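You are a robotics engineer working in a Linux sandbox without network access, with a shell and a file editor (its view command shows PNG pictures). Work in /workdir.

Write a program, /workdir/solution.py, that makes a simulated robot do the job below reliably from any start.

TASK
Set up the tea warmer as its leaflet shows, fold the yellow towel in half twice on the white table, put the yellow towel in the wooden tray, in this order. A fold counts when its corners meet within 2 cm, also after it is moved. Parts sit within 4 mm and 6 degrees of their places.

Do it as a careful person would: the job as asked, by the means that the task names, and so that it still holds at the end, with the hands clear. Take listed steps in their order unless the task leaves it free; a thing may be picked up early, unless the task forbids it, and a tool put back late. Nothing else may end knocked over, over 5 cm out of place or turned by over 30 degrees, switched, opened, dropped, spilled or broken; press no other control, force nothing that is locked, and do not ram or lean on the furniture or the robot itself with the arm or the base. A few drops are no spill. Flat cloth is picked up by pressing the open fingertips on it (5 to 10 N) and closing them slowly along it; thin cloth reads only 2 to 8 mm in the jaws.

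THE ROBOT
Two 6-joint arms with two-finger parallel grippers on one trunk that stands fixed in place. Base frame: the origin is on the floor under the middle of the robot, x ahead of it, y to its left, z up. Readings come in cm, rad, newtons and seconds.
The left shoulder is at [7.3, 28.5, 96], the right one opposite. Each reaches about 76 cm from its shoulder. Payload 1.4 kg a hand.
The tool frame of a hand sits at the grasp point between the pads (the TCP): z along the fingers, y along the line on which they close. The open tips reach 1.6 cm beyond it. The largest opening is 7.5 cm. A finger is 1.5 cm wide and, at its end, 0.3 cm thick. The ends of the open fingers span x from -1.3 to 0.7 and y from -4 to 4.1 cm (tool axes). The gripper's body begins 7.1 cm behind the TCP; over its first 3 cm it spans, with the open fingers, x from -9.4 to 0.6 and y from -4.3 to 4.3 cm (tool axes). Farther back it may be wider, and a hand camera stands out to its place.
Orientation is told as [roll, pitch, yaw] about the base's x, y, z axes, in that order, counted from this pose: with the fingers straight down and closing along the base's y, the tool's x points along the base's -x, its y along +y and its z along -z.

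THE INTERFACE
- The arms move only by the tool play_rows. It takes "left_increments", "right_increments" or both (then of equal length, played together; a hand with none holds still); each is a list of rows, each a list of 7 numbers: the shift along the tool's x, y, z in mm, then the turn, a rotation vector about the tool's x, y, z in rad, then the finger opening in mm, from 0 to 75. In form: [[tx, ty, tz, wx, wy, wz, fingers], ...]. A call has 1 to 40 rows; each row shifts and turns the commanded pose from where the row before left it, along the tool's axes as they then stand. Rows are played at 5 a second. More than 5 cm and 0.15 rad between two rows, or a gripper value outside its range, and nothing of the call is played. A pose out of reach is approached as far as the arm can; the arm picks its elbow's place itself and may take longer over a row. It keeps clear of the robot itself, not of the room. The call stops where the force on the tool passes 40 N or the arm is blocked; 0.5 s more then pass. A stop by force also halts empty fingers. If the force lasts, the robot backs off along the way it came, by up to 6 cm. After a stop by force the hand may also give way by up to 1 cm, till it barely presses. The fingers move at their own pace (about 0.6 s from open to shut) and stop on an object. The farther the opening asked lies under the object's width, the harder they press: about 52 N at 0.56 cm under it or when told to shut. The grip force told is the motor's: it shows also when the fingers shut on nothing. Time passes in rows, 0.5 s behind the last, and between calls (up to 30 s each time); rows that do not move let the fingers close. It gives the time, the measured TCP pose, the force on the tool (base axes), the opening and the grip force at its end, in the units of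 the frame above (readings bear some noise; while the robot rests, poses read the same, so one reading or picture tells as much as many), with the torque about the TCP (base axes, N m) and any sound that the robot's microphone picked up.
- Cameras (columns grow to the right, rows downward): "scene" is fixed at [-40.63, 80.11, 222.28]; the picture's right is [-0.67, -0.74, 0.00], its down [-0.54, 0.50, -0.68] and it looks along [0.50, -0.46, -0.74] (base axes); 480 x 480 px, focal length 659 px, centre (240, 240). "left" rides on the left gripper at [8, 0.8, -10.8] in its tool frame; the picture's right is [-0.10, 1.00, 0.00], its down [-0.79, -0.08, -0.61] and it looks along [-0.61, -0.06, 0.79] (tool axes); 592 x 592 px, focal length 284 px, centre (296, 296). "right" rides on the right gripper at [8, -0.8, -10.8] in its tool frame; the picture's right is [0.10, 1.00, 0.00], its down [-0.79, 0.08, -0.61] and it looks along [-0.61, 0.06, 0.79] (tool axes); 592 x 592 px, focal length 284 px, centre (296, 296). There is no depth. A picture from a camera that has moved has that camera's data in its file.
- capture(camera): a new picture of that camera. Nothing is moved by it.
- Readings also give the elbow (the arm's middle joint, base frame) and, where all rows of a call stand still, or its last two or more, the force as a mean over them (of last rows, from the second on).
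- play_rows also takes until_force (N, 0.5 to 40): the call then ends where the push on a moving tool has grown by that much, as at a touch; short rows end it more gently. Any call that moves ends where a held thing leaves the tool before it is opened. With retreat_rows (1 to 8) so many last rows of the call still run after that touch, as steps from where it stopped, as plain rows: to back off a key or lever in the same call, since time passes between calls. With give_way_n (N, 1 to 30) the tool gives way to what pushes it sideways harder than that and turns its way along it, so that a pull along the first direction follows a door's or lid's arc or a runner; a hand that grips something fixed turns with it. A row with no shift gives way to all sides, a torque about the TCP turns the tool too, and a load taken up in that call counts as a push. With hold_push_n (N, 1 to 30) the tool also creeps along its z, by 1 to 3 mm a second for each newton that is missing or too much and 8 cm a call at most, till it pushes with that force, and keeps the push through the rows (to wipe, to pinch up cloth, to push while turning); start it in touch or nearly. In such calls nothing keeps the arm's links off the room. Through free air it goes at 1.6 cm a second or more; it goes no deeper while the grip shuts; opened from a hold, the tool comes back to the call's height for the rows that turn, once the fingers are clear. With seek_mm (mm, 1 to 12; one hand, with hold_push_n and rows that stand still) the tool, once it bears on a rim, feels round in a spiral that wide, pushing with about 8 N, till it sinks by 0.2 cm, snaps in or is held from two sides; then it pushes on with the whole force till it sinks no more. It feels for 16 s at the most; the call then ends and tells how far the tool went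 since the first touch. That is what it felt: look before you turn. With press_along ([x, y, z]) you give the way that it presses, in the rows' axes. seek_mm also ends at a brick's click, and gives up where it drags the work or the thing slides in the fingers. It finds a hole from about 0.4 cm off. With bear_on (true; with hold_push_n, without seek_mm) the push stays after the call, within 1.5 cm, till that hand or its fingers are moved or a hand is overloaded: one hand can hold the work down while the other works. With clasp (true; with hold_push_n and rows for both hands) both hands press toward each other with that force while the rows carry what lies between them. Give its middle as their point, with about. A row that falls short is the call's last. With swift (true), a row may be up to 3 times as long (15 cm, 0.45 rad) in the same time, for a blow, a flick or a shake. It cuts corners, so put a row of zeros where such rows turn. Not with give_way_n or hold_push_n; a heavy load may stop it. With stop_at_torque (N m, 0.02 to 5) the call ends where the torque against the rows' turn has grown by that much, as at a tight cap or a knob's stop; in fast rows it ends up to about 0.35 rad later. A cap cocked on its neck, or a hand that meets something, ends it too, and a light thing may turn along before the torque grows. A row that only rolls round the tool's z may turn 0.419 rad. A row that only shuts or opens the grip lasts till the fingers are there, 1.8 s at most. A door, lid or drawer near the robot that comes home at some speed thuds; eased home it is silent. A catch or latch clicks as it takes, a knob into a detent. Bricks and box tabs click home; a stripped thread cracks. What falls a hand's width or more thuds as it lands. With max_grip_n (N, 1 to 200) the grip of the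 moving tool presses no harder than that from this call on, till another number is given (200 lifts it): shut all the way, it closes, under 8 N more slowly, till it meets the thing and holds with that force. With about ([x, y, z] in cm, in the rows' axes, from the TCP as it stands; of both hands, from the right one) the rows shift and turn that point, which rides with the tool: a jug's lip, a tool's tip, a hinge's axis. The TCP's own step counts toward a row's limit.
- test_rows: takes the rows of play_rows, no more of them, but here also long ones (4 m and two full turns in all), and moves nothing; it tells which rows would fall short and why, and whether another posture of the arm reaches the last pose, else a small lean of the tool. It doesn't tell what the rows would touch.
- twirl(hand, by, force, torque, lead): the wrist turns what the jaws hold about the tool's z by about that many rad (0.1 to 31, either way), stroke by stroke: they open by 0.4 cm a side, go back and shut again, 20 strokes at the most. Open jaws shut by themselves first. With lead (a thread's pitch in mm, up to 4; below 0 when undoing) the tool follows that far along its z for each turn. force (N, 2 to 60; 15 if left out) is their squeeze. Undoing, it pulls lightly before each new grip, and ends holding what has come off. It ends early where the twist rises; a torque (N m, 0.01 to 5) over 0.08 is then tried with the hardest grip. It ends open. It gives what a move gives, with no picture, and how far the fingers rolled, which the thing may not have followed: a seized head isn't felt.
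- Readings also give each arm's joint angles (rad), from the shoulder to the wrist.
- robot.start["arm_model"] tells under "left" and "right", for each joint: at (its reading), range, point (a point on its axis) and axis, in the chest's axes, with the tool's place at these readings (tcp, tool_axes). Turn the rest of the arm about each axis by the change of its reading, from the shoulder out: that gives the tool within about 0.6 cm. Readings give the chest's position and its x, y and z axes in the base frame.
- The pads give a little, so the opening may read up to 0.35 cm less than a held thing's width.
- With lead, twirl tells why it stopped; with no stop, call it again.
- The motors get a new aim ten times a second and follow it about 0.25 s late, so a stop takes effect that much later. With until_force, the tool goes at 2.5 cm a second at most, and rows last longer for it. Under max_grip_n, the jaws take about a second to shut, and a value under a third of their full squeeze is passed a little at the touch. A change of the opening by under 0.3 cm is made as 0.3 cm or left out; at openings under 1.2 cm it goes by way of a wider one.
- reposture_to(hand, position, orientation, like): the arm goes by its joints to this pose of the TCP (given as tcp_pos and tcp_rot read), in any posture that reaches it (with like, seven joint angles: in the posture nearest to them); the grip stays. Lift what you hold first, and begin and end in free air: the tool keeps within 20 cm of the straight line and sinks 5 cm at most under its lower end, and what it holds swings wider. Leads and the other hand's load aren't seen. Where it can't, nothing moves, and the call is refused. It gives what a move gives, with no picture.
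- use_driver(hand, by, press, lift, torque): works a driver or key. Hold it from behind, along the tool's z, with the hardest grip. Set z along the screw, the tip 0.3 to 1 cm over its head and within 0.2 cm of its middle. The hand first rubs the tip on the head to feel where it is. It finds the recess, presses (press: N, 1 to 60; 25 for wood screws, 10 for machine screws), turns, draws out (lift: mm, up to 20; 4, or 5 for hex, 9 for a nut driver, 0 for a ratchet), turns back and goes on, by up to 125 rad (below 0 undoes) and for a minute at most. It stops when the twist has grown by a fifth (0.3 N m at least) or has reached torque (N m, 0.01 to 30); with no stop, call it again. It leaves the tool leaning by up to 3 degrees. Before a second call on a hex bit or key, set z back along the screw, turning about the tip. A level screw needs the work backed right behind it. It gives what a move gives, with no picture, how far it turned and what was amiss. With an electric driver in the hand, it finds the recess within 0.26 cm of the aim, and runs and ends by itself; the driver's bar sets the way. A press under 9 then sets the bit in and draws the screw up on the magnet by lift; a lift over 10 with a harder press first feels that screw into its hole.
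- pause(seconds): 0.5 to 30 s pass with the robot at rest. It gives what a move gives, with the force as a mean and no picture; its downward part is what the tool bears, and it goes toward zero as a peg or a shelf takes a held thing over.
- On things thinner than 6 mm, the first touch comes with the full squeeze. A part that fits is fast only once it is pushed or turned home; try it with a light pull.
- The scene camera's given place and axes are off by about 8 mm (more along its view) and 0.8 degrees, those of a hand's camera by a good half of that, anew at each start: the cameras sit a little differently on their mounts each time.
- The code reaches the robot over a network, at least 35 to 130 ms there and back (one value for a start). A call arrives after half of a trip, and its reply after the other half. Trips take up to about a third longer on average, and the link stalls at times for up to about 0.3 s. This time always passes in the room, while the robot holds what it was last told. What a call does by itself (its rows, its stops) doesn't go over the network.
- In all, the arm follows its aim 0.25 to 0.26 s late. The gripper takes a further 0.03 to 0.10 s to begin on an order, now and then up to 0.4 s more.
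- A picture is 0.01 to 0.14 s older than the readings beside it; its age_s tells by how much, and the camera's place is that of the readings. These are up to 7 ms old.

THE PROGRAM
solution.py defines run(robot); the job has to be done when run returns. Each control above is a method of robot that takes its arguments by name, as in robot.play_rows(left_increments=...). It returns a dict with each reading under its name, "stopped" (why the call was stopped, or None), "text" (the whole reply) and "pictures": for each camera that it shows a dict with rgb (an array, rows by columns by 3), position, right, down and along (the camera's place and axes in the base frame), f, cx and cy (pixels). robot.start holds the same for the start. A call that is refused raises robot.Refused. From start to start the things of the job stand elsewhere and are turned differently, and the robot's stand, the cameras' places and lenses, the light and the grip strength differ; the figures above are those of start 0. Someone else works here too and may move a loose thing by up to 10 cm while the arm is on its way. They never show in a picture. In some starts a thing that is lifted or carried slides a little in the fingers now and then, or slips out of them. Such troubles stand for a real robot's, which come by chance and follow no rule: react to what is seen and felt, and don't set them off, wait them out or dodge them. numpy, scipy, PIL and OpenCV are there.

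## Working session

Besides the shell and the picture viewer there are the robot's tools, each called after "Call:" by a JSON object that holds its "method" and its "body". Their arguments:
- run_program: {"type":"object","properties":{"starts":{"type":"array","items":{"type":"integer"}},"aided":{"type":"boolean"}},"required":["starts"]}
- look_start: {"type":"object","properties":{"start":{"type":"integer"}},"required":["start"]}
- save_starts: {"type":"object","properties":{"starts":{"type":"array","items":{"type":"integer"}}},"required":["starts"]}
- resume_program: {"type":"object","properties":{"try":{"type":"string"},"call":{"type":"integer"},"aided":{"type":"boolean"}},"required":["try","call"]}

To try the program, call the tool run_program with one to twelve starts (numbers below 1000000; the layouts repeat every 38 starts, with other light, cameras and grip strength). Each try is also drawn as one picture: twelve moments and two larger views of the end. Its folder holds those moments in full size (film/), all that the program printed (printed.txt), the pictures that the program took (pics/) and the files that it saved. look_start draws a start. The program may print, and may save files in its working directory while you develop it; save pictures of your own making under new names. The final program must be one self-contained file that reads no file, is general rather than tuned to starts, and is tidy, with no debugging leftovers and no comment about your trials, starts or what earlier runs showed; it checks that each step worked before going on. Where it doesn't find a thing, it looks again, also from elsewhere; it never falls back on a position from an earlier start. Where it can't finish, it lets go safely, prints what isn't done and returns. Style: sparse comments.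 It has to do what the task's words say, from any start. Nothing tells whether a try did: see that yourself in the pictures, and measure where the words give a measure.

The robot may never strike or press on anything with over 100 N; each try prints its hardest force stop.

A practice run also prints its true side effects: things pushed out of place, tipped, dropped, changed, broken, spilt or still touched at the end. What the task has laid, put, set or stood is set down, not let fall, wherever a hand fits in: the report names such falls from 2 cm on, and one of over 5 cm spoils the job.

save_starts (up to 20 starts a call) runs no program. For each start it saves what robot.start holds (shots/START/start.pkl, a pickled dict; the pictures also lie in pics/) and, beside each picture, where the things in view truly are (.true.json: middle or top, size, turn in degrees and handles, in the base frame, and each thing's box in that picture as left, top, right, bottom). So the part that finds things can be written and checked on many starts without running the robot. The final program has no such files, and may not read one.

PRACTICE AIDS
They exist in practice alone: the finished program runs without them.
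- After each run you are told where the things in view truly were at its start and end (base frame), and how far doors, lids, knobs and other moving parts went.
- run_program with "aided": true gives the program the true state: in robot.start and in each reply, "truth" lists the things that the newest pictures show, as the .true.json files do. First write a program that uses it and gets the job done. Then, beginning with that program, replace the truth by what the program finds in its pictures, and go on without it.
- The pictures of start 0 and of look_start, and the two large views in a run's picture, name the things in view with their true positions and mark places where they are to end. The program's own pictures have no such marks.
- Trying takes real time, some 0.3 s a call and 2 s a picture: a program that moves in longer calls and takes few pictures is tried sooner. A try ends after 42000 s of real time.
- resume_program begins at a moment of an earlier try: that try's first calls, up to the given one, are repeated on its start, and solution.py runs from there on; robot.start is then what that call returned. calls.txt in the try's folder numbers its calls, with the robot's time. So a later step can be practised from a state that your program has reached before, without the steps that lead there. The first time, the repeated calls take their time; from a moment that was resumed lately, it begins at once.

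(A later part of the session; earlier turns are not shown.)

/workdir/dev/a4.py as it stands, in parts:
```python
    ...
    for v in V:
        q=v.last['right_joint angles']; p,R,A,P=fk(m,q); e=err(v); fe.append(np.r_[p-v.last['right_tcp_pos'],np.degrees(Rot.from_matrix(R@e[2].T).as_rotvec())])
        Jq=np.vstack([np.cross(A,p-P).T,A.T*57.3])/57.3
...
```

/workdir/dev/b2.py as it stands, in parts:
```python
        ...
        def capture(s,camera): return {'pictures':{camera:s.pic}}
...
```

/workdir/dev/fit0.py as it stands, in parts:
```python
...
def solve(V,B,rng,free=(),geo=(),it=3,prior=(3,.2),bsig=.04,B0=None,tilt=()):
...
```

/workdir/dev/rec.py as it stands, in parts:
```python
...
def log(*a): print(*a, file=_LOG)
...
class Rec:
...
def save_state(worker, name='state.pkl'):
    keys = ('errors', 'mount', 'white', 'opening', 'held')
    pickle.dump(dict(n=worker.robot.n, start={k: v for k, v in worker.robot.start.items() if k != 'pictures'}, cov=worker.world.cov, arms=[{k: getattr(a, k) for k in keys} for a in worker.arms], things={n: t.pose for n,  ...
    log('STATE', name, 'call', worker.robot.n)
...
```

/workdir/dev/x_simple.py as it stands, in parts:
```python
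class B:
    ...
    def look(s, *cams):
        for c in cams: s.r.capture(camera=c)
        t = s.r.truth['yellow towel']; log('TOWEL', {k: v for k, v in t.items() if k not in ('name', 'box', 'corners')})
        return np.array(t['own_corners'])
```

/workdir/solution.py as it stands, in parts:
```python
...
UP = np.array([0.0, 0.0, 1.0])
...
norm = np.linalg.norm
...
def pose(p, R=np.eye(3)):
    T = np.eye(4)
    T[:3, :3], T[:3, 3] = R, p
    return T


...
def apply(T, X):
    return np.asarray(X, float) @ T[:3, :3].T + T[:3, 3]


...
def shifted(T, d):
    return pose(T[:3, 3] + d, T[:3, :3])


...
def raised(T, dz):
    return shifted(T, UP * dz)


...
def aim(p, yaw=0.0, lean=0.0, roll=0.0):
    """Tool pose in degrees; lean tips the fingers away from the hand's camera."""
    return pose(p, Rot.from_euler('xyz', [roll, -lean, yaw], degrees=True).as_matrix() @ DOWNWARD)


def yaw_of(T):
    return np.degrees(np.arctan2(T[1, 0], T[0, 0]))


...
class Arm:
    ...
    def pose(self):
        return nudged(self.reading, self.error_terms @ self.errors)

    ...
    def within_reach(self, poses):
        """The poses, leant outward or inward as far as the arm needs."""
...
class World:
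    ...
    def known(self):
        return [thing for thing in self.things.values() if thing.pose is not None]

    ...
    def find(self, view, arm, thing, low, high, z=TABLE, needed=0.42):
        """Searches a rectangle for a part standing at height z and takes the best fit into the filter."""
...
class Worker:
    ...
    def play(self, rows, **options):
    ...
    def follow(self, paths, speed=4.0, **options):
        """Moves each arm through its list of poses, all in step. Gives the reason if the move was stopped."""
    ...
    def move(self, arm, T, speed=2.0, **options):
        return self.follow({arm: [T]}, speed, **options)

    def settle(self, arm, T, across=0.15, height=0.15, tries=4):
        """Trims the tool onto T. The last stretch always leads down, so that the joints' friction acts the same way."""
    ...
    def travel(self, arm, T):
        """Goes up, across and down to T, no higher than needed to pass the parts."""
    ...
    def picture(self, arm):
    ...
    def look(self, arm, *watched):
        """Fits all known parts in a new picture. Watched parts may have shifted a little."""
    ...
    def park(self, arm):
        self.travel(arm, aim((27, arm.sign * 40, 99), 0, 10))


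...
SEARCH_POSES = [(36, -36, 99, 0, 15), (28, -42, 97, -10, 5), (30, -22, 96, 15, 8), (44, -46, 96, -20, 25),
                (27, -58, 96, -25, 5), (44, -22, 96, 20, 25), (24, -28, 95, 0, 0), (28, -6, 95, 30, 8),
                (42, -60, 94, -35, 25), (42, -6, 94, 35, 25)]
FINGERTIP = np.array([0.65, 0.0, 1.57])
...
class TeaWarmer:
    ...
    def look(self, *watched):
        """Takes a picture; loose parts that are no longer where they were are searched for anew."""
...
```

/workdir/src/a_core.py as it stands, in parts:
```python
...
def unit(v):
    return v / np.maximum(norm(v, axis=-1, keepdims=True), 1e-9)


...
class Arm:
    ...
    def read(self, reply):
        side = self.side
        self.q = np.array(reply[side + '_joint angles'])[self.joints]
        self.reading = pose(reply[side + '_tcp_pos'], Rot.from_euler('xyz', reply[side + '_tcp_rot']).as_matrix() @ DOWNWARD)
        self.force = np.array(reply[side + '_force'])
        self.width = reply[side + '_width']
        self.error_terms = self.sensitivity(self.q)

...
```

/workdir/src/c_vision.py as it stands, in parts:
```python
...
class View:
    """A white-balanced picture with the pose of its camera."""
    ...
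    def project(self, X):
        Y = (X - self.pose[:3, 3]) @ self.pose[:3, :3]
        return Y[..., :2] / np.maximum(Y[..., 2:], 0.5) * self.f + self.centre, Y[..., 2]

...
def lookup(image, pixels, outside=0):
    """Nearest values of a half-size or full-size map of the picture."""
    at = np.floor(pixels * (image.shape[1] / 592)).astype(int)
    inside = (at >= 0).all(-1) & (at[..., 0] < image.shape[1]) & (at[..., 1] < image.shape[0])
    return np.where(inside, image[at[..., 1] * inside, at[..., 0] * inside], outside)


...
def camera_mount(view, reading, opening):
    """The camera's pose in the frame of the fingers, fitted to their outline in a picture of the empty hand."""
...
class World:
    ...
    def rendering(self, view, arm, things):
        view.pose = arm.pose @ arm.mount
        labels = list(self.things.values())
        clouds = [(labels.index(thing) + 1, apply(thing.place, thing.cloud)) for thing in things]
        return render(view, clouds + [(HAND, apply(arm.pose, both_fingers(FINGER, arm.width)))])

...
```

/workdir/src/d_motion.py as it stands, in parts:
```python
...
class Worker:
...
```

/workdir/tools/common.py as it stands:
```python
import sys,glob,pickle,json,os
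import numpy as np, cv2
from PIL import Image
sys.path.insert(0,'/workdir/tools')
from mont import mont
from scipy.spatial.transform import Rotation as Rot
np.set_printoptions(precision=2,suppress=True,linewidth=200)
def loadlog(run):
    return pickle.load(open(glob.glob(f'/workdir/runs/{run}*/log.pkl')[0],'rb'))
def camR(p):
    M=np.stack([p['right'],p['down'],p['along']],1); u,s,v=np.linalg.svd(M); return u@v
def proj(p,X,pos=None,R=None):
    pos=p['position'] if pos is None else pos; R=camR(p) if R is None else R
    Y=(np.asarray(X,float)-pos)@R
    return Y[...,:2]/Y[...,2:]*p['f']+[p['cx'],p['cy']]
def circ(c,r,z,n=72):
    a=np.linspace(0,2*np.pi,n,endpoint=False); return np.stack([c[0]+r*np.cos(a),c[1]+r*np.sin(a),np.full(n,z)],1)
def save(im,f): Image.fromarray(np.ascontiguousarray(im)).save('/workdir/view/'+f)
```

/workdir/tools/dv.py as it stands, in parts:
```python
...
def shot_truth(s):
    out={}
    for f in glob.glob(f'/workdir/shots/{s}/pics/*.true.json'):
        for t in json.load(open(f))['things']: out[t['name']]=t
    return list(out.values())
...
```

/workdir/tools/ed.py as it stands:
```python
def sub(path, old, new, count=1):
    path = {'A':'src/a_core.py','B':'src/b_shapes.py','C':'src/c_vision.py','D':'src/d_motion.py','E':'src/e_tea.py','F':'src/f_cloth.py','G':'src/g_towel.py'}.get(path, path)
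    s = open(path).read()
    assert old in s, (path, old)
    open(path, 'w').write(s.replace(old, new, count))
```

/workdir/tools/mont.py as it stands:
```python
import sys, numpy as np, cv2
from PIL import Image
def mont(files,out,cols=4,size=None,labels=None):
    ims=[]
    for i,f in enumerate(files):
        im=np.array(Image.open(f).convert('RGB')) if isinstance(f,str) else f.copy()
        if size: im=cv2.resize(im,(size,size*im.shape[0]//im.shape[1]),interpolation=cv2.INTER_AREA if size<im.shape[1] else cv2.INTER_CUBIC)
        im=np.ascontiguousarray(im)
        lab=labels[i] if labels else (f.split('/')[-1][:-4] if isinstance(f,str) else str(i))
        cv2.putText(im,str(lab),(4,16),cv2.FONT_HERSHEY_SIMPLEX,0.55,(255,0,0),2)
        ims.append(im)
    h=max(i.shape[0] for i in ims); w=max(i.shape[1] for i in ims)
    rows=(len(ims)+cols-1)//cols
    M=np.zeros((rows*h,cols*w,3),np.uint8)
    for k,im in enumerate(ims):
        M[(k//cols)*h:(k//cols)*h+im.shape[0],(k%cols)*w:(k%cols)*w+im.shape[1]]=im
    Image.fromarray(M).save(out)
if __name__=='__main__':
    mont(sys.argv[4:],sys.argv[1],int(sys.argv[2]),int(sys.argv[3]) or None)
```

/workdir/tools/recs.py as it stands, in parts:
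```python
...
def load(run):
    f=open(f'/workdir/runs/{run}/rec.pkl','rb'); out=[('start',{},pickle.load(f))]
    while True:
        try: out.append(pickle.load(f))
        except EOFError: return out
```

View /workdir/view/m.png

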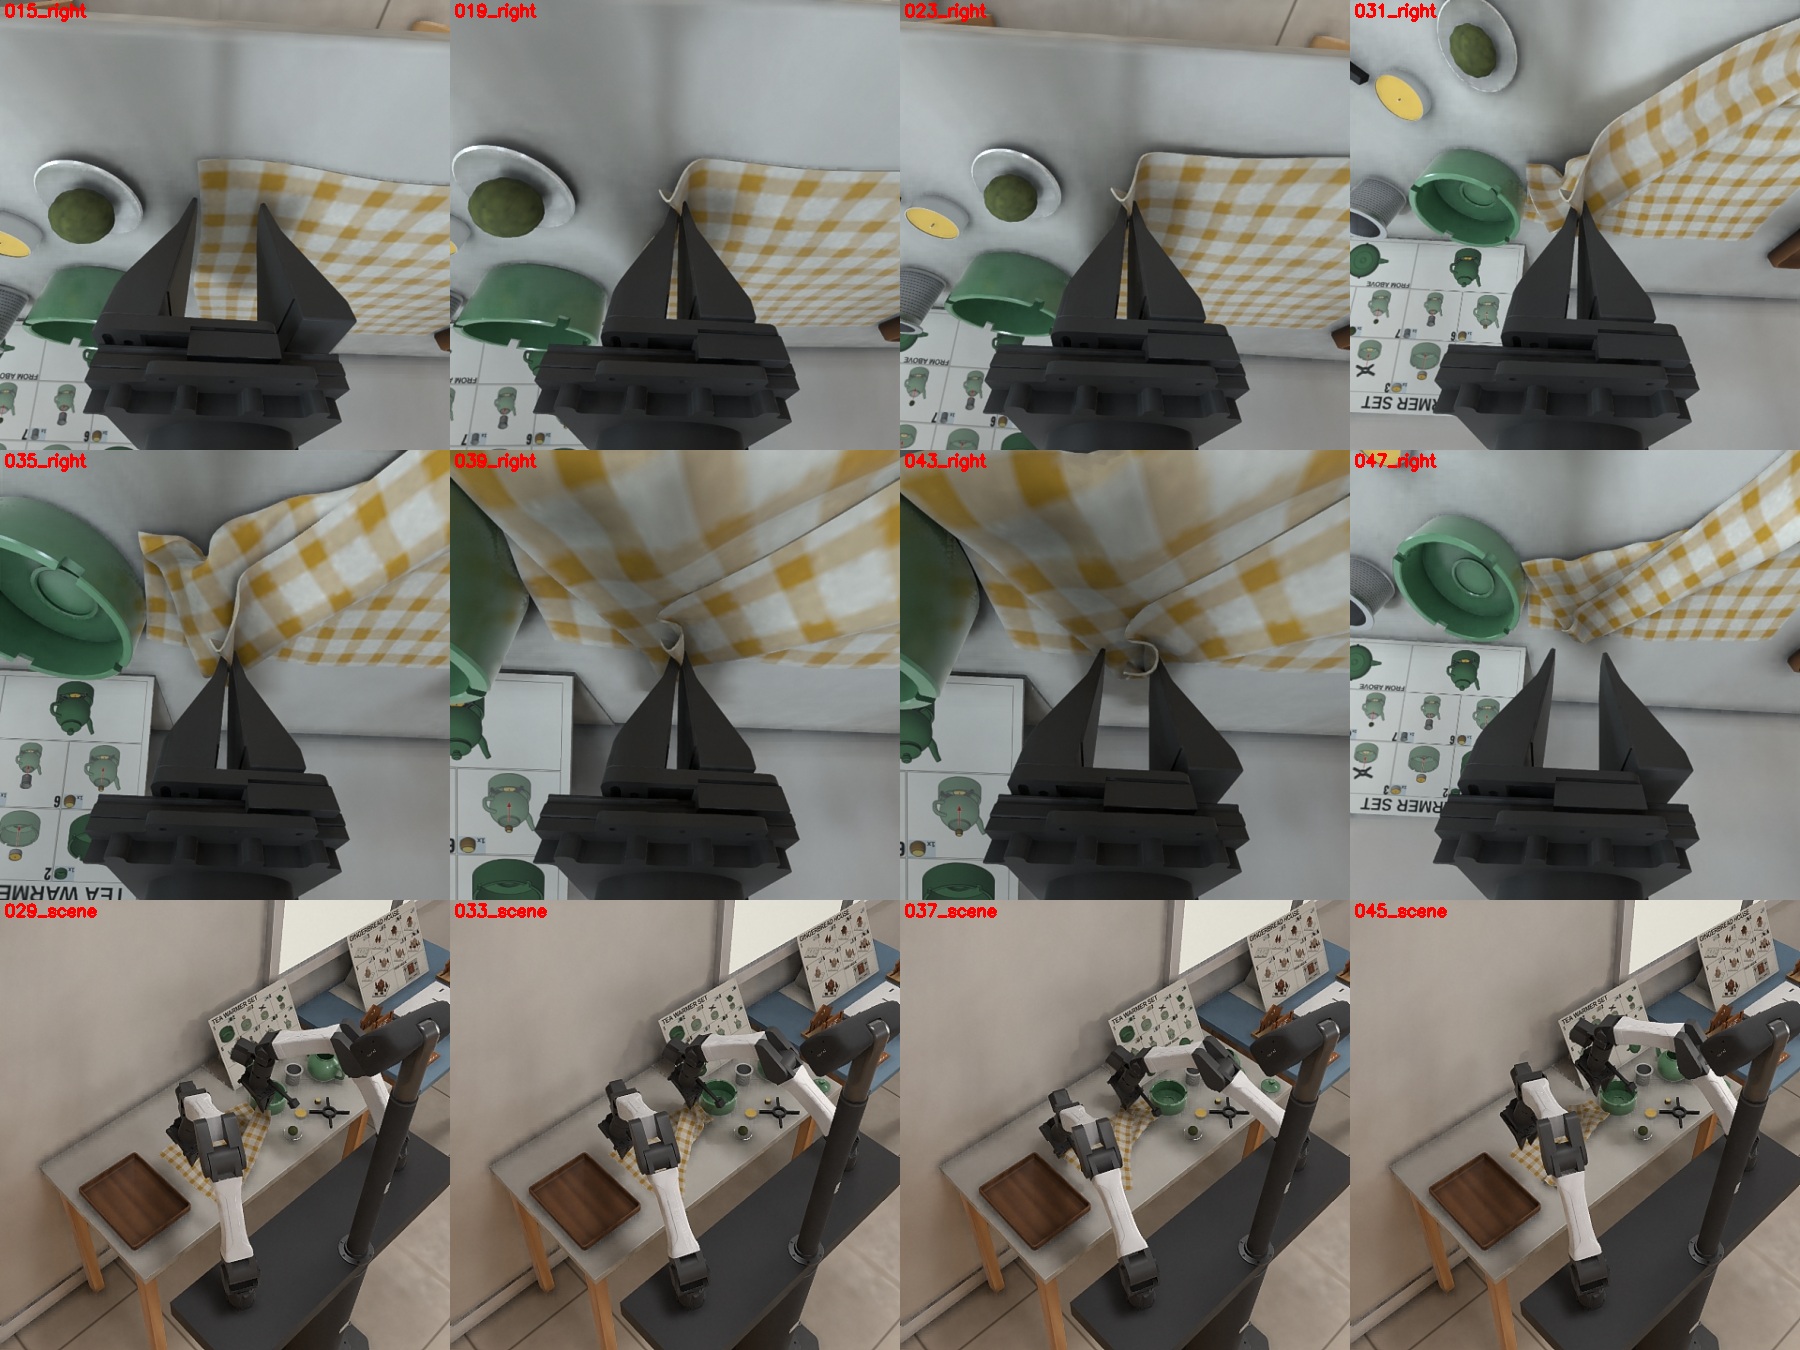

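```bash
cd /workdir && cat > src/f_cloth.py <<'EOF'


# ---------------------------------------------------------------- seeing the towel

MAP_ORIGIN, MAP_STEP, MAP_SHAPE = np.array([15.0, -45.0]), 0.15, (440, 720)


def map_points(cells):
    return MAP_ORIGIN + np.asarray(cells) * MAP_STEP


def from_above(view, image, z):
    """The picture laid on a level plane, rows along x and columns along y."""
    grid = np.insert(map_points(np.moveaxis(np.indices(MAP_SHAPE), 0, -1)), 2, z, axis=-1)
    u, depth = view.project(grid)
    u[depth < 1] = -10
    return cv2.remap(image, (u - 0.5).astype(np.float32), None, cv2.INTER_LINEAR)
EOF
cat > dev/c1.py <<'EOF'
import sys; sys.path.insert(0,'/workdir/tools')
from dv import *
import pickle
from mont import mont
ims=[]
for s in map(int,sys.argv[1:]):
    st=pickle.load(open(f'/workdir/shots/{s}/start.pkl','rb'))
    v=View(st['pictures']['left'],None)
    r,g,b=cv2.split(v.image); level=(r+g+b)/3
    y=((r+g)/2-b)/(level+.05); red=(r-g)/(level+.05)
    ims.append(np.hstack([np.clip(v.image*200,0,255)[:400],np.clip(np.dstack([y*600+60,(y*.55-red)*1200+100,y*0]),0,255)[:400]]).astype(np.uint8))
    m=(y>.5)&(level>.4)&(red<.5*y); p=(y>.15)&(y<.35)&(level>.6)&(cv2.dilate(m.astype(np.uint8),np.ones((9,9)))>0)
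    print(s,'dark',np.median(y[m]).round(2),np.median(red[m]).round(2),np.median(level[m]).round(2),'pale',np.median(y[p]).round(2),np.median(red[p]).round(2),np.median(level[p]).round(2))
cv2.imwrite('view/m.png',cv2.resize(np.vstack([np.hstack(ims[i:i+2]) for i in range(0,len(ims),2)]),None,fx=.75,fy=.75,interpolation=cv2.INTER_AREA)[...,::-1])
EOF
python dev/c1.py 0 5 29 11 12 34
```

```text
0 dark 0.61 0.22 0.74 pale 0.21 0.07 0.93
5 dark 0.66 0.25 0.73 pale 0.21 0.08 0.96
29 dark 0.64 0.2 0.73 pale 0.22 0.07 0.93
11 dark 0.74 0.3 0.64 pale 0.23 0.11 0.86
12 dark 0.7 0.28 0.67 pale 0.23 0.1 0.88
34 dark 0.61 0.22 0.71 pale 0.2 0.08 0.91
```

View /workdir/view/m.png

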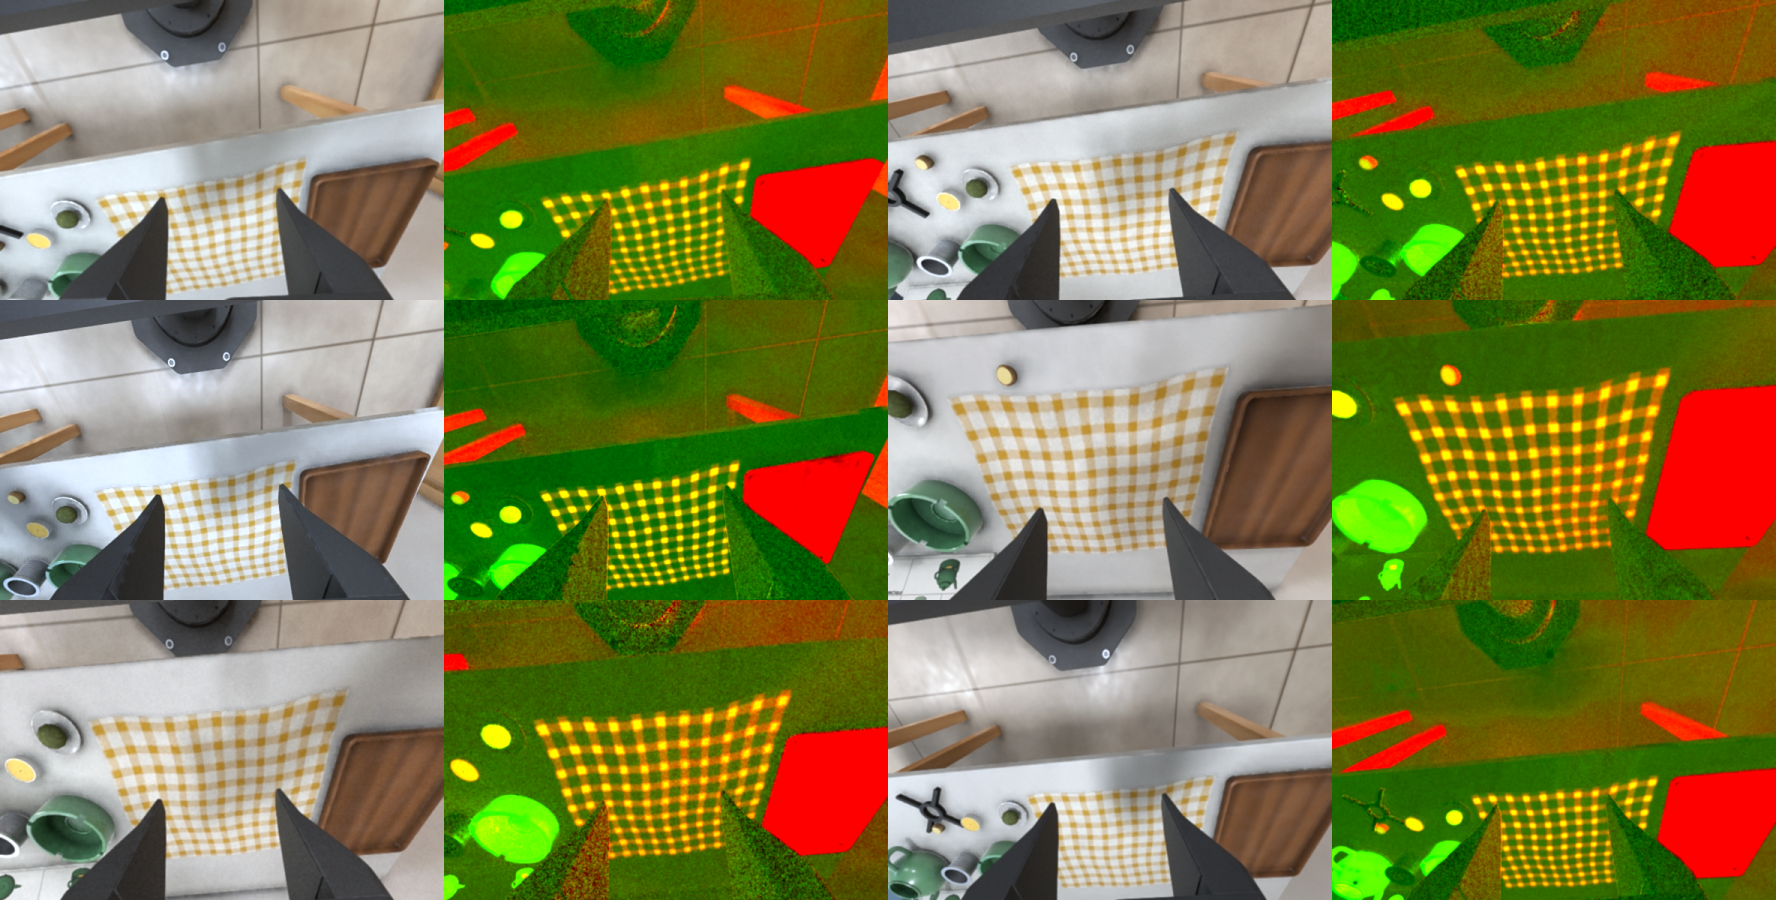

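```bash
cd /workdir && cat > src/f_cloth.py <<'EOF'


# ---------------------------------------------------------------- seeing the towel

MAP_ORIGIN, MAP_STEP, MAP_SHAPE = np.array([15.0, -45.0]), 0.15, (440, 720)


def map_points(cells):
    return MAP_ORIGIN + np.asarray(cells) * MAP_STEP


def disc(radius):
    size = 2 * int(radius / MAP_STEP) + 1
    return cv2.getStructuringElement(cv2.MORPH_ELLIPSE, (size, size))


def morph(mask, operation, radius):
    return cv2.morphologyEx(mask.astype(np.uint8), operation, disc(radius)) > 0


def largest(mask):
    labels = ndimage.label(mask)[0]
    return mask & (labels == np.argmax(np.bincount(labels.ravel(), mask.ravel())))


class Plan:
    """A picture laid on a level plane, rows along x and columns along y, with the towel marked."""

    def __init__(self, view, free, z):
        u, depth = view.project(np.insert(map_points(np.moveaxis(np.indices(MAP_SHAPE), 0, -1)), 2, z, axis=-1))
        self.seen = (depth > 1) & lookup(free, u, False)
        self.image = cv2.GaussianBlur(cv2.remap(view.image, (u - 0.5).astype(np.float32), None, cv2.INTER_LINEAR), (0, 0), 0.8)
        r, g, b = cv2.split(self.image)
        level = (r + g + b) / 3
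        yellow, red = ((r + g) / 2 - b) / (level + 0.05), (r - g) / (level + 0.05)
        usable = self.seen & (level > 0.2) & (red < 0.55 * yellow + 0.05) & (red > 0.1 * yellow - 0.05)
        usable = morph(usable, cv2.MORPH_ERODE, 0.2) | usable & ~morph(self.seen & (red > 0.55 * yellow + 0.1), cv2.MORPH_DILATE, 0.4)
        yellow = cv2.morphologyEx(np.where(usable, yellow, 0), cv2.MORPH_TOPHAT, disc(2.2))
        crossings = morph(yellow > 0.36, cv2.MORPH_OPEN, 0.2)
        near = largest(morph(crossings, cv2.MORPH_DILATE, 2.2))
        stripes = morph(near & (yellow > 0.11), cv2.MORPH_OPEN, 0.2)
        self.cloth = largest(morph(morph(stripes, cv2.MORPH_CLOSE, 0.3), cv2.MORPH_CLOSE, 2.5))
        self.yellow = yellow


def corners_of(cloth):
    """Near left, near right, far right and far left corner of a mask."""
    outline = max(cv2.findContours(cloth.astype(np.uint8), cv2.RETR_EXTERNAL, cv2.CHAIN_APPROX_NONE)[0], key=len)
    points = map_points(outline[:, 0, ::-1])
    box = cv2.boxPoints(cv2.minAreaRect(points.astype(np.float32)))
    box = box[[np.argmax(box @ way) for way in ((-1, 1), (-1, -1), (1, -1), (1, 1))]]
    corners = []
    for i, corner in enumerate(box):
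        axes = unit(box[[i - 1, i - 3]] - corner)
        local = (points - corner) @ axes.T
        local -= (tip := local[local.sum(1).argmin()])
        lines = []
        for along, across in (local.T, local.T[::-1]):
            on = (along > 0.8) & (along < 7) & (across < 0.6 * along + 0.3)
            for _ in range(3):
                slope, offset = np.polyfit(along[on], across[on], 1) if on.sum() > 8 else (0, 0)
                on &= across - slope * along - offset < 0.15
            lines.append((slope, offset))
        (a, b), (c, d) = lines
        meet = np.linalg.solve([[-a, 1], [1, -c]], [b, d])
        corners.append(corner + (tip + np.clip(meet, -1.2, 0.6)) @ axes)
    return np.array(corners)
EOF
cat > dev/c2.py <<'EOF'
import sys; sys.path.insert(0,'/workdir/tools')
from dv import *
import pickle
np.set_printoptions(precision=1, suppress=True, linewidth=200)
ims=[]
class O: pass
for s in map(int,sys.argv[1:]):
    r=O(); r.start=st=pickle.load(open(f'/workdir/shots/{s}/start.pkl','rb')); w=Worker(r); arm=w.left
    v=View(st['pictures']['left'],None); arm.mount=camera_mount(v,arm.reading,arm.width)[0]
    free=w.world.rendering(v,arm,[])[1]==0
    t=time.process_time(); p=Plan(v,free,74.1); C=corners_of(p.cloth)
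    im=np.clip(p.image*200,0,255).astype(np.uint8)*p.seen[...,None]
    im[p.cloth&~morph(p.cloth,cv2.MORPH_ERODE,.15)]=(255,0,0)
    for c in C: cv2.circle(im,tuple(((c-MAP_ORIGIN)/MAP_STEP)[::-1].round().astype(int).tolist()),3,(0,0,255),-1)
    ims.append(im[::-1,::-1][:,140:640]); print(s,C.ravel(),round(time.process_time()-t,2))
cv2.imwrite('view/m.png',np.vstack([np.hstack(ims[i:i+3]) for i in range(0,len(ims),3)])[...,::-1])
EOF
python dev/c2.py 0 5 29 11 12 34
```

```text
0 [ 33.3  13.5  30.5 -13.3  66.2 -18.3  68.1  10.5] 0.08
5 [ 29.7  22.6  31.4 -14.4  62.3 -12.9  60.2  23.3] 0.07
29 [ 34.6  16.8  35.5 -25.8  70.3 -24.6  69.2  17. ] 0.07
11 [ 24.8  27.8  23.2  -9.1  55.7 -11.4  58.7  25. ] 0.07
12 [ 25.   19.9  25.  -18.3  55.5 -18.2  55.4  19.8] 0.07
34 [41.3 32.8 41.1 -4.5 74.2 -4.6 73.8 32.4] 0.07
```

View /workdir/view/m.png

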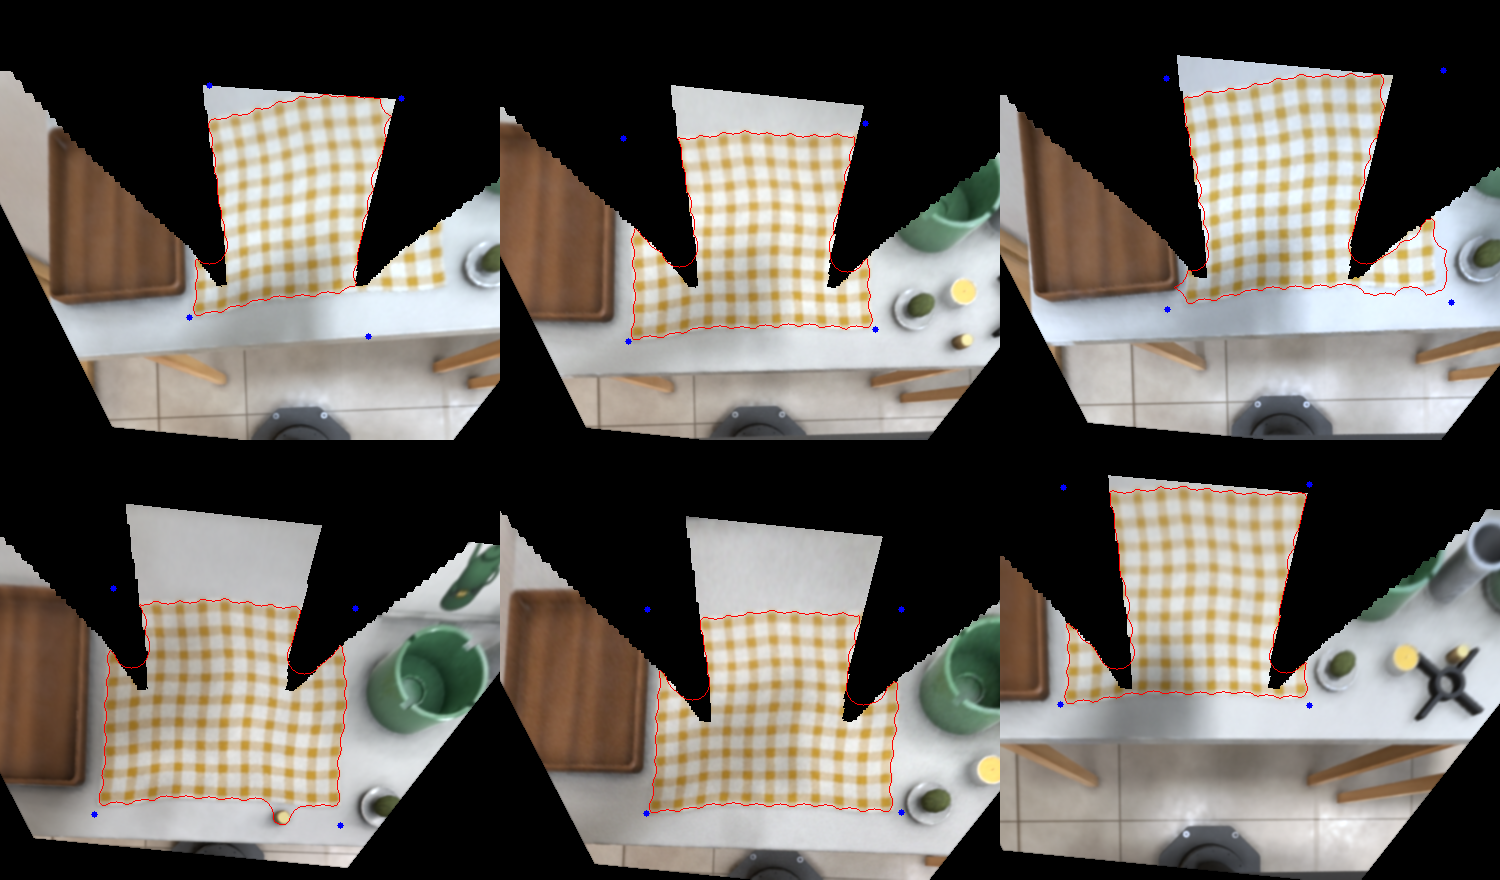

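```bash
cd /workdir && python - <<'EOF'
import sys; sys.path.insert(0,'tools')
from ed import sub
s=open('src/f_cloth.py').read()
a=s.index("        yellow, red = ((r + g)"); b=s.index("        crossings =")
s=s[:a]+'''        self.seen &= level > 0.2
        yellow, red = (np.where(self.seen, v / (level + 0.05), 1).astype(np.float32) for v in ((r + g) / 2 - b, r - g))
        yellow, red = (v - cv2.erode(cv2.blur(v, (5, 5)), disc(2.2)) for v in (yellow, red))
        other = morph(self.seen & ((red > 0.55 * yellow + 0.08) | (g - r > 0.12 * level)), cv2.MORPH_OPEN, 0.2)
        yellow *= self.seen & ~morph(other, cv2.MORPH_DILATE, 0.4)
'''+s[b:]
s=s.replace("        local -= (tip := local[local.sum(1).argmin()])\n","        tip = local[local.sum(1).argmin()]\n        local = local - tip\n").replace("yellow > 0.11","yellow > 0.13")
open('src/f_cloth.py','w').write(s)
EOF
python dev/c2.py 0 5 29 11 12 34 1 2 3 21 26 28; python - <<'EOF'
import cv2
im=cv2.imread('/workdir/view/m.png'); cv2.imwrite('/workdir/view/m.png',cv2.resize(im,None,fx=.75,fy=.75,interpolation=cv2.INTER_AREA))
EOF
```

```text
0 [ 33.4  12.8  37.4 -10.8  66.2 -16.5  62.6  10.7] 0.07
5 [ 29.8  22.3  31.8 -14.   60.6 -11.4  59.9  15. ] 0.07
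29 [ 35.3  13.9  38.1 -23.5  69.7 -16.7  66.2  14.6] 0.06
11 [26.  27.2 26.7 -9.  49.8 -9.6 56.4 20.6] 0.06
12 [ 24.8  19.6  25.3 -17.   54.6 -12.2  54.   11.9] 0.06
34 [ 41.2  32.3  46.9 -12.3  72.6  -4.2  73.   25.5] 0.07
1 [ 31.8  18.7  32.3 -18.3  64.2 -11.9  63.5  16.7] 0.06
2 [ 34.2  21.8  34.4 -14.   61.1  -9.4  61.5  16.6] 0.06
3 [35.7 31.5 37.3 -4.9 67.7 -4.7 67.  26.4] 0.07
21 [ 24.2   9.1  26.5 -28.5  56.5 -20.1  53.9   4.6] 0.06
26 [ 36.4  11.   35.4 -24.2  53.8 -26.7  66.3   9.4] 0.07
28 [ 29.8  20.9  32.5 -15.4  62.6 -11.3  60.6  16.1] 0.07
```

View /workdir/view/m.png

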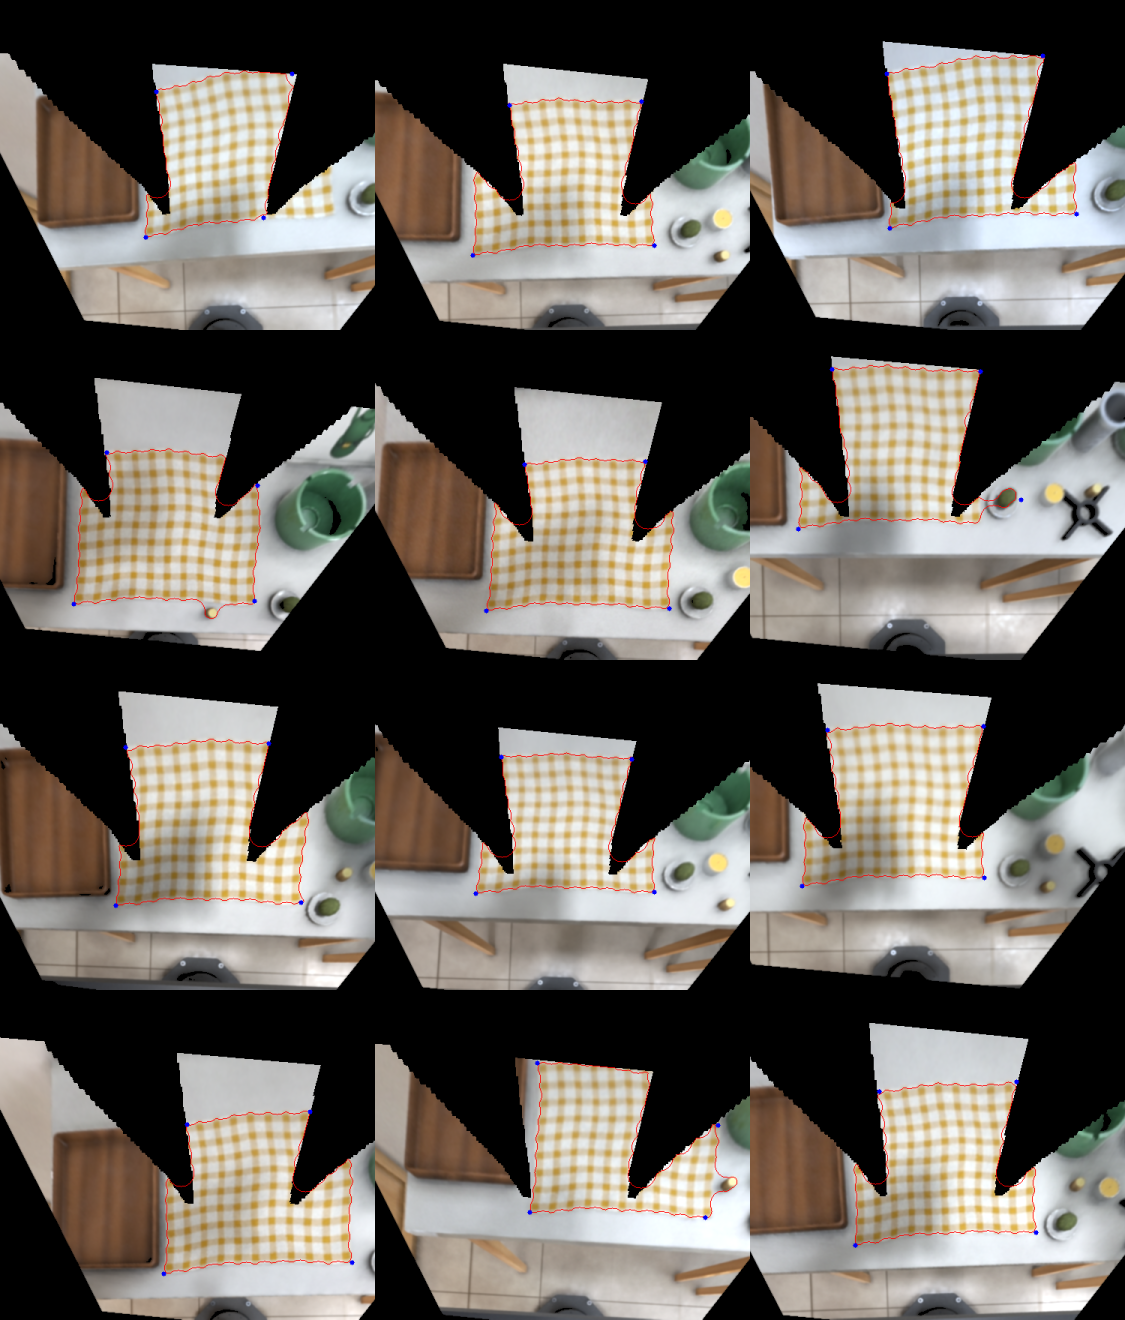

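```bash
cd /workdir && python - <<'EOF'
import sys; sys.path.insert(0,'tools')
from dv import *
import pickle, collections
g=collections.defaultdict(list); tab={}
for s in range(38):
    T={t['name']:t for t in shot_truth(s)}; st=pickle.load(open(f'shots/{s}/start.pkl','rb'))
    g[tuple(T['yellow towel']['centre'][:2])].append(s); tab[s]=[round(v,1) for v in st['right_tcp_pos']+st['left_tcp_pos']]
for k in sorted(g): print(k,g[k])
open('dev/starts.txt','w').write('STARTS='+repr(tab)+'\n')
EOF
cat dev/starts.txt > dev/lab.py; cat >> dev/lab.py <<'EOF'
def which(robot):
    p = np.r_[robot.start['right_tcp_pos'], robot.start['left_tcp_pos']]
    return min(STARTS, key=lambda s: norm(p - STARTS[s]))
def tip_pose(p, yaw, lean, roll=0.0):
    return aim(p - aim(0, yaw, lean, roll)[:3, :3] @ FINGERTIP, yaw, lean, roll)
def tip_of(arm): return apply(arm.pose, FINGERTIP)
class Lab:
    def __init__(s, robot, worker=None):
        s.r = robot; s.w = worker or Worker(robot); s.L, s.R = s.w.left, s.w.right; s.W = s.w.world
    def calibrate(s):
        w = s.w
        w.picture(s.L); w.park(s.L)
        tea = TeaWarmer(w)
        for x, y, z, yaw, lean in SEARCH_POSES[:3] + [(42, -14, 98, 25, 20), (34, -8, 96, -15, 5)]:
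            w.travel(s.R, aim((x, y, z), yaw, lean)); tea.look()
        w.park(s.R); tray = w.things['tray']
        for x, y, z, yaw, lean in [(42, 30, 101, 0, 20), (44, 20, 98, -25, 25), (38, 2, 98, -30, 15), (38, 34, 96, 25, 15)]:
            w.travel(s.L, aim((x, y, z), yaw, lean)); v = w.look(s.L)
            if tray.pose is None: s.W.find(v, s.L, tray, (25, 5), (75, 65))
            log('tray', None if tray.pose is None else (tray.pose[:3, 3], yaw_of(tray.pose)), s.r.truth['wooden tray']['centre'], s.r.truth['wooden tray']['yaw'])
        s.offset = w.things['warmer'].pose[:2, 3] - s.r.truth['green tea warmer']['centre'][:2]
        log('offset', s.offset)
    def see(s, arm, z=74.1):
        v = s.w.look(arm); p = Plan(v, s.W.rendering(v, arm, s.W.known())[1] == 0, z)
        C = corners_of(p.cloth) if p.cloth.any() else np.zeros((4, 2))
        im = np.clip(p.image * 200, 0, 255).astype(np.uint8) * p.seen[..., None]
        im[p.cloth & ~morph(p.cloth, cv2.MORPH_ERODE, .15)] = (255, 0, 0)
        for c in C: cv2.circle(im, tuple(((c - MAP_ORIGIN) / MAP_STEP)[::-1].round().astype(int).tolist()), 3, (0, 0, 255), -1)
        cv2.imwrite(f'plan_{s.r.n:03d}.jpg', im[::-1, ::-1, ::-1]); log('  seen', arm.side, C.ravel().round(1))
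        return C
    def truth(s, tag='', cam='scene'):
        if cam: s.r.capture(camera=cam)
        t = s.r.truth['yellow towel']; C = np.array(t['own_corners'])
        log('TOWEL', tag, C.ravel().round(1), 'top', t['top_z'], 'open', t.get('lies_open'), 'pairs', norm(C[[0, 1]] - C[[3, 2]], axis=1).round(1), 'all', norm(C[:, None] - C, axis=2).max().round(1), {k: v for k, v in t.items() if k not in ('name', 'box', 'corners', 'own_corners', 'top_z', 'lies_open', 'centre')} or '')
        return C
    def press(s, arm, ws, force=6):
        arm.opening = ws[-1]
        s.w.play({arm: [[0, 0, 0, 0, 0, 0, float(10 * x)] for x in ws]}, hold_push_n=force, press_along=(-arm.pose[2, :3]).tolist())
    def pinch(s, arm, p, yaw, lean, opening, force=6, z=74.0, grip=200):
        w = s.w; T = tip_pose(np.r_[p, z], yaw, lean); arm.opening = opening
        w.move(arm, raised(T, 1.6), 2.0); w.settle(arm, raised(T, 0.7), 0.2, 0.3, 2)
        s.press(arm, [opening] * 6, force); log('   touch', tip_of(arm) - np.r_[p, z])
        s.r.capture(camera=arm.side)
        s.press(arm, list(np.linspace(opening, 0, int(opening * 2.5) + 1)) + [0, 0], force); log('   shut', tip_of(arm) - np.r_[p, z], 'width', arm.width)
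        s.r.capture(camera=arm.side)
EOF
cat > dev/x6.py <<'EOF'
# yaw (right hand; mirrored for left), inset from near edge, inset from side, opening
VAR = {0: (0, 1.0, 2.4, 3.5), 1: (0, 1.0, 0.9, 3.0), 2: (80, 0.9, 1.8, 3.0), 3: (45, 1.0, 1.0, 3.5), 4: (-45, 1.2, 1.2, 3.5), 5: (80, 2.2, 2.2, 3.5)}
def run(robot):
    robot = Rec(robot)
    try:
        lab = Lab(robot); w = lab.w; L, R = lab.L, lab.R
        yaw, ix, iy, op = VAR[ORDER.index(which(robot))]; log('RESULT variant', yaw, ix, iy, op)
        lab.calibrate(); C = lab.truth('start')[:, :2] + lab.offset; save_state(w)
        P = {}
        for arm, i in ((L, 0), (R, 1)):
            y = -arm.sign * yaw; lean = 0; arm.opening = op
            w.travel(arm, tip_pose(np.r_[C[i] + [ix + 2, -arm.sign * iy], 79], y, lean))
            c = lab.see(arm)[i]; log('   corner', c - C[i])
            lab.pinch(arm, c + [ix, -arm.sign * iy], y, lean, op); P[arm] = c
        C = lab.truth('pinched')[:, :2] + lab.offset
        start = {arm: tip_of(arm) for arm in (L, R)}
        end = {arm: np.r_[C[j] + [-0.5, -arm.sign * max(iy, 1.5)], 74.8] for arm, j in ((L, 3), (R, 2))}
        def at(arm, t):
            p = start[arm] * (1 - t) + end[arm] * t + UP * 12 * np.sin(np.pi * t) ** 0.9
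            return arm.within_reach([tip_pose(p, -arm.sign * yaw, 0)])[0]
        for ts in ([0.03, 0.1, 0.2], [0.35, 0.5], [0.65, 0.8], [0.9, 0.96, 0.999]):
            w.follow({arm: [at(arm, t) for t in ts] for arm in (L, R)}, 1.5)
            robot.capture(camera='left'); robot.capture(camera='right'); lab.truth(ts[-1], None)
        for arm in (L, R): arm.opening = 3.0; log('   end miss', tip_of(arm) - end[arm])
        w.play({arm: [[0] * 6 + [x] for x in (10, 20, 30, 30)] for arm in (L, R)})
        robot.capture(camera='left'); robot.capture(camera='right'); lab.truth('open', None)
        w.follow({arm: arm.within_reach([raised(arm.pose, 4), shifted(arm.pose, [-4, 0, 18])]) for arm in (L, R)}, 2.0)
        lab.see(L); lab.see(R); lab.truth('RESULT'); save_state(w, 'state2.pkl')
    except Exception:
        log(traceback.format_exc()); print(traceback.format_exc()[-150:])
EOF
cat > tools/build.sh <<'EOF'
#!/bin/sh
cd /workdir; x=$1; shift; cat src/*.py dev/rec.py dev/lab.py dev/$x.py > solution.py; for l in "$@"; do echo "$l" >> solution.py; done; python -m pyflakes solution.py 2>/dev/null; python -m py_compile solution.py
EOF
```

```text
(41.5, -7.1) [21]
(41.5, 2.9) [12]
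(41.5, 7.9) [11, 31, 33]
(46.5, -7.1) [23]
(46.5, -2.1) [6, 9]
(46.5, 2.9) [1, 5, 17, 19, 20, 28, 36, 37]
(46.5, 7.9) [15, 25, 27, 30]
(51.5, -7.1) [10, 16, 26]
(51.5, -2.1) [0, 7, 18, 29]
(51.5, 2.9) [2, 24, 35]
(51.5, 7.9) [13, 22]
(51.5, 12.9) [3, 4]
(56.5, -7.1) [14]
(56.5, -2.1) [8, 32]
(56.5, 12.9) [34]
```

```bash
cd /workdir && tools/build.sh x6 "ORDER=[1,5,17,19,20,28]"
```

```text
(no output)
```

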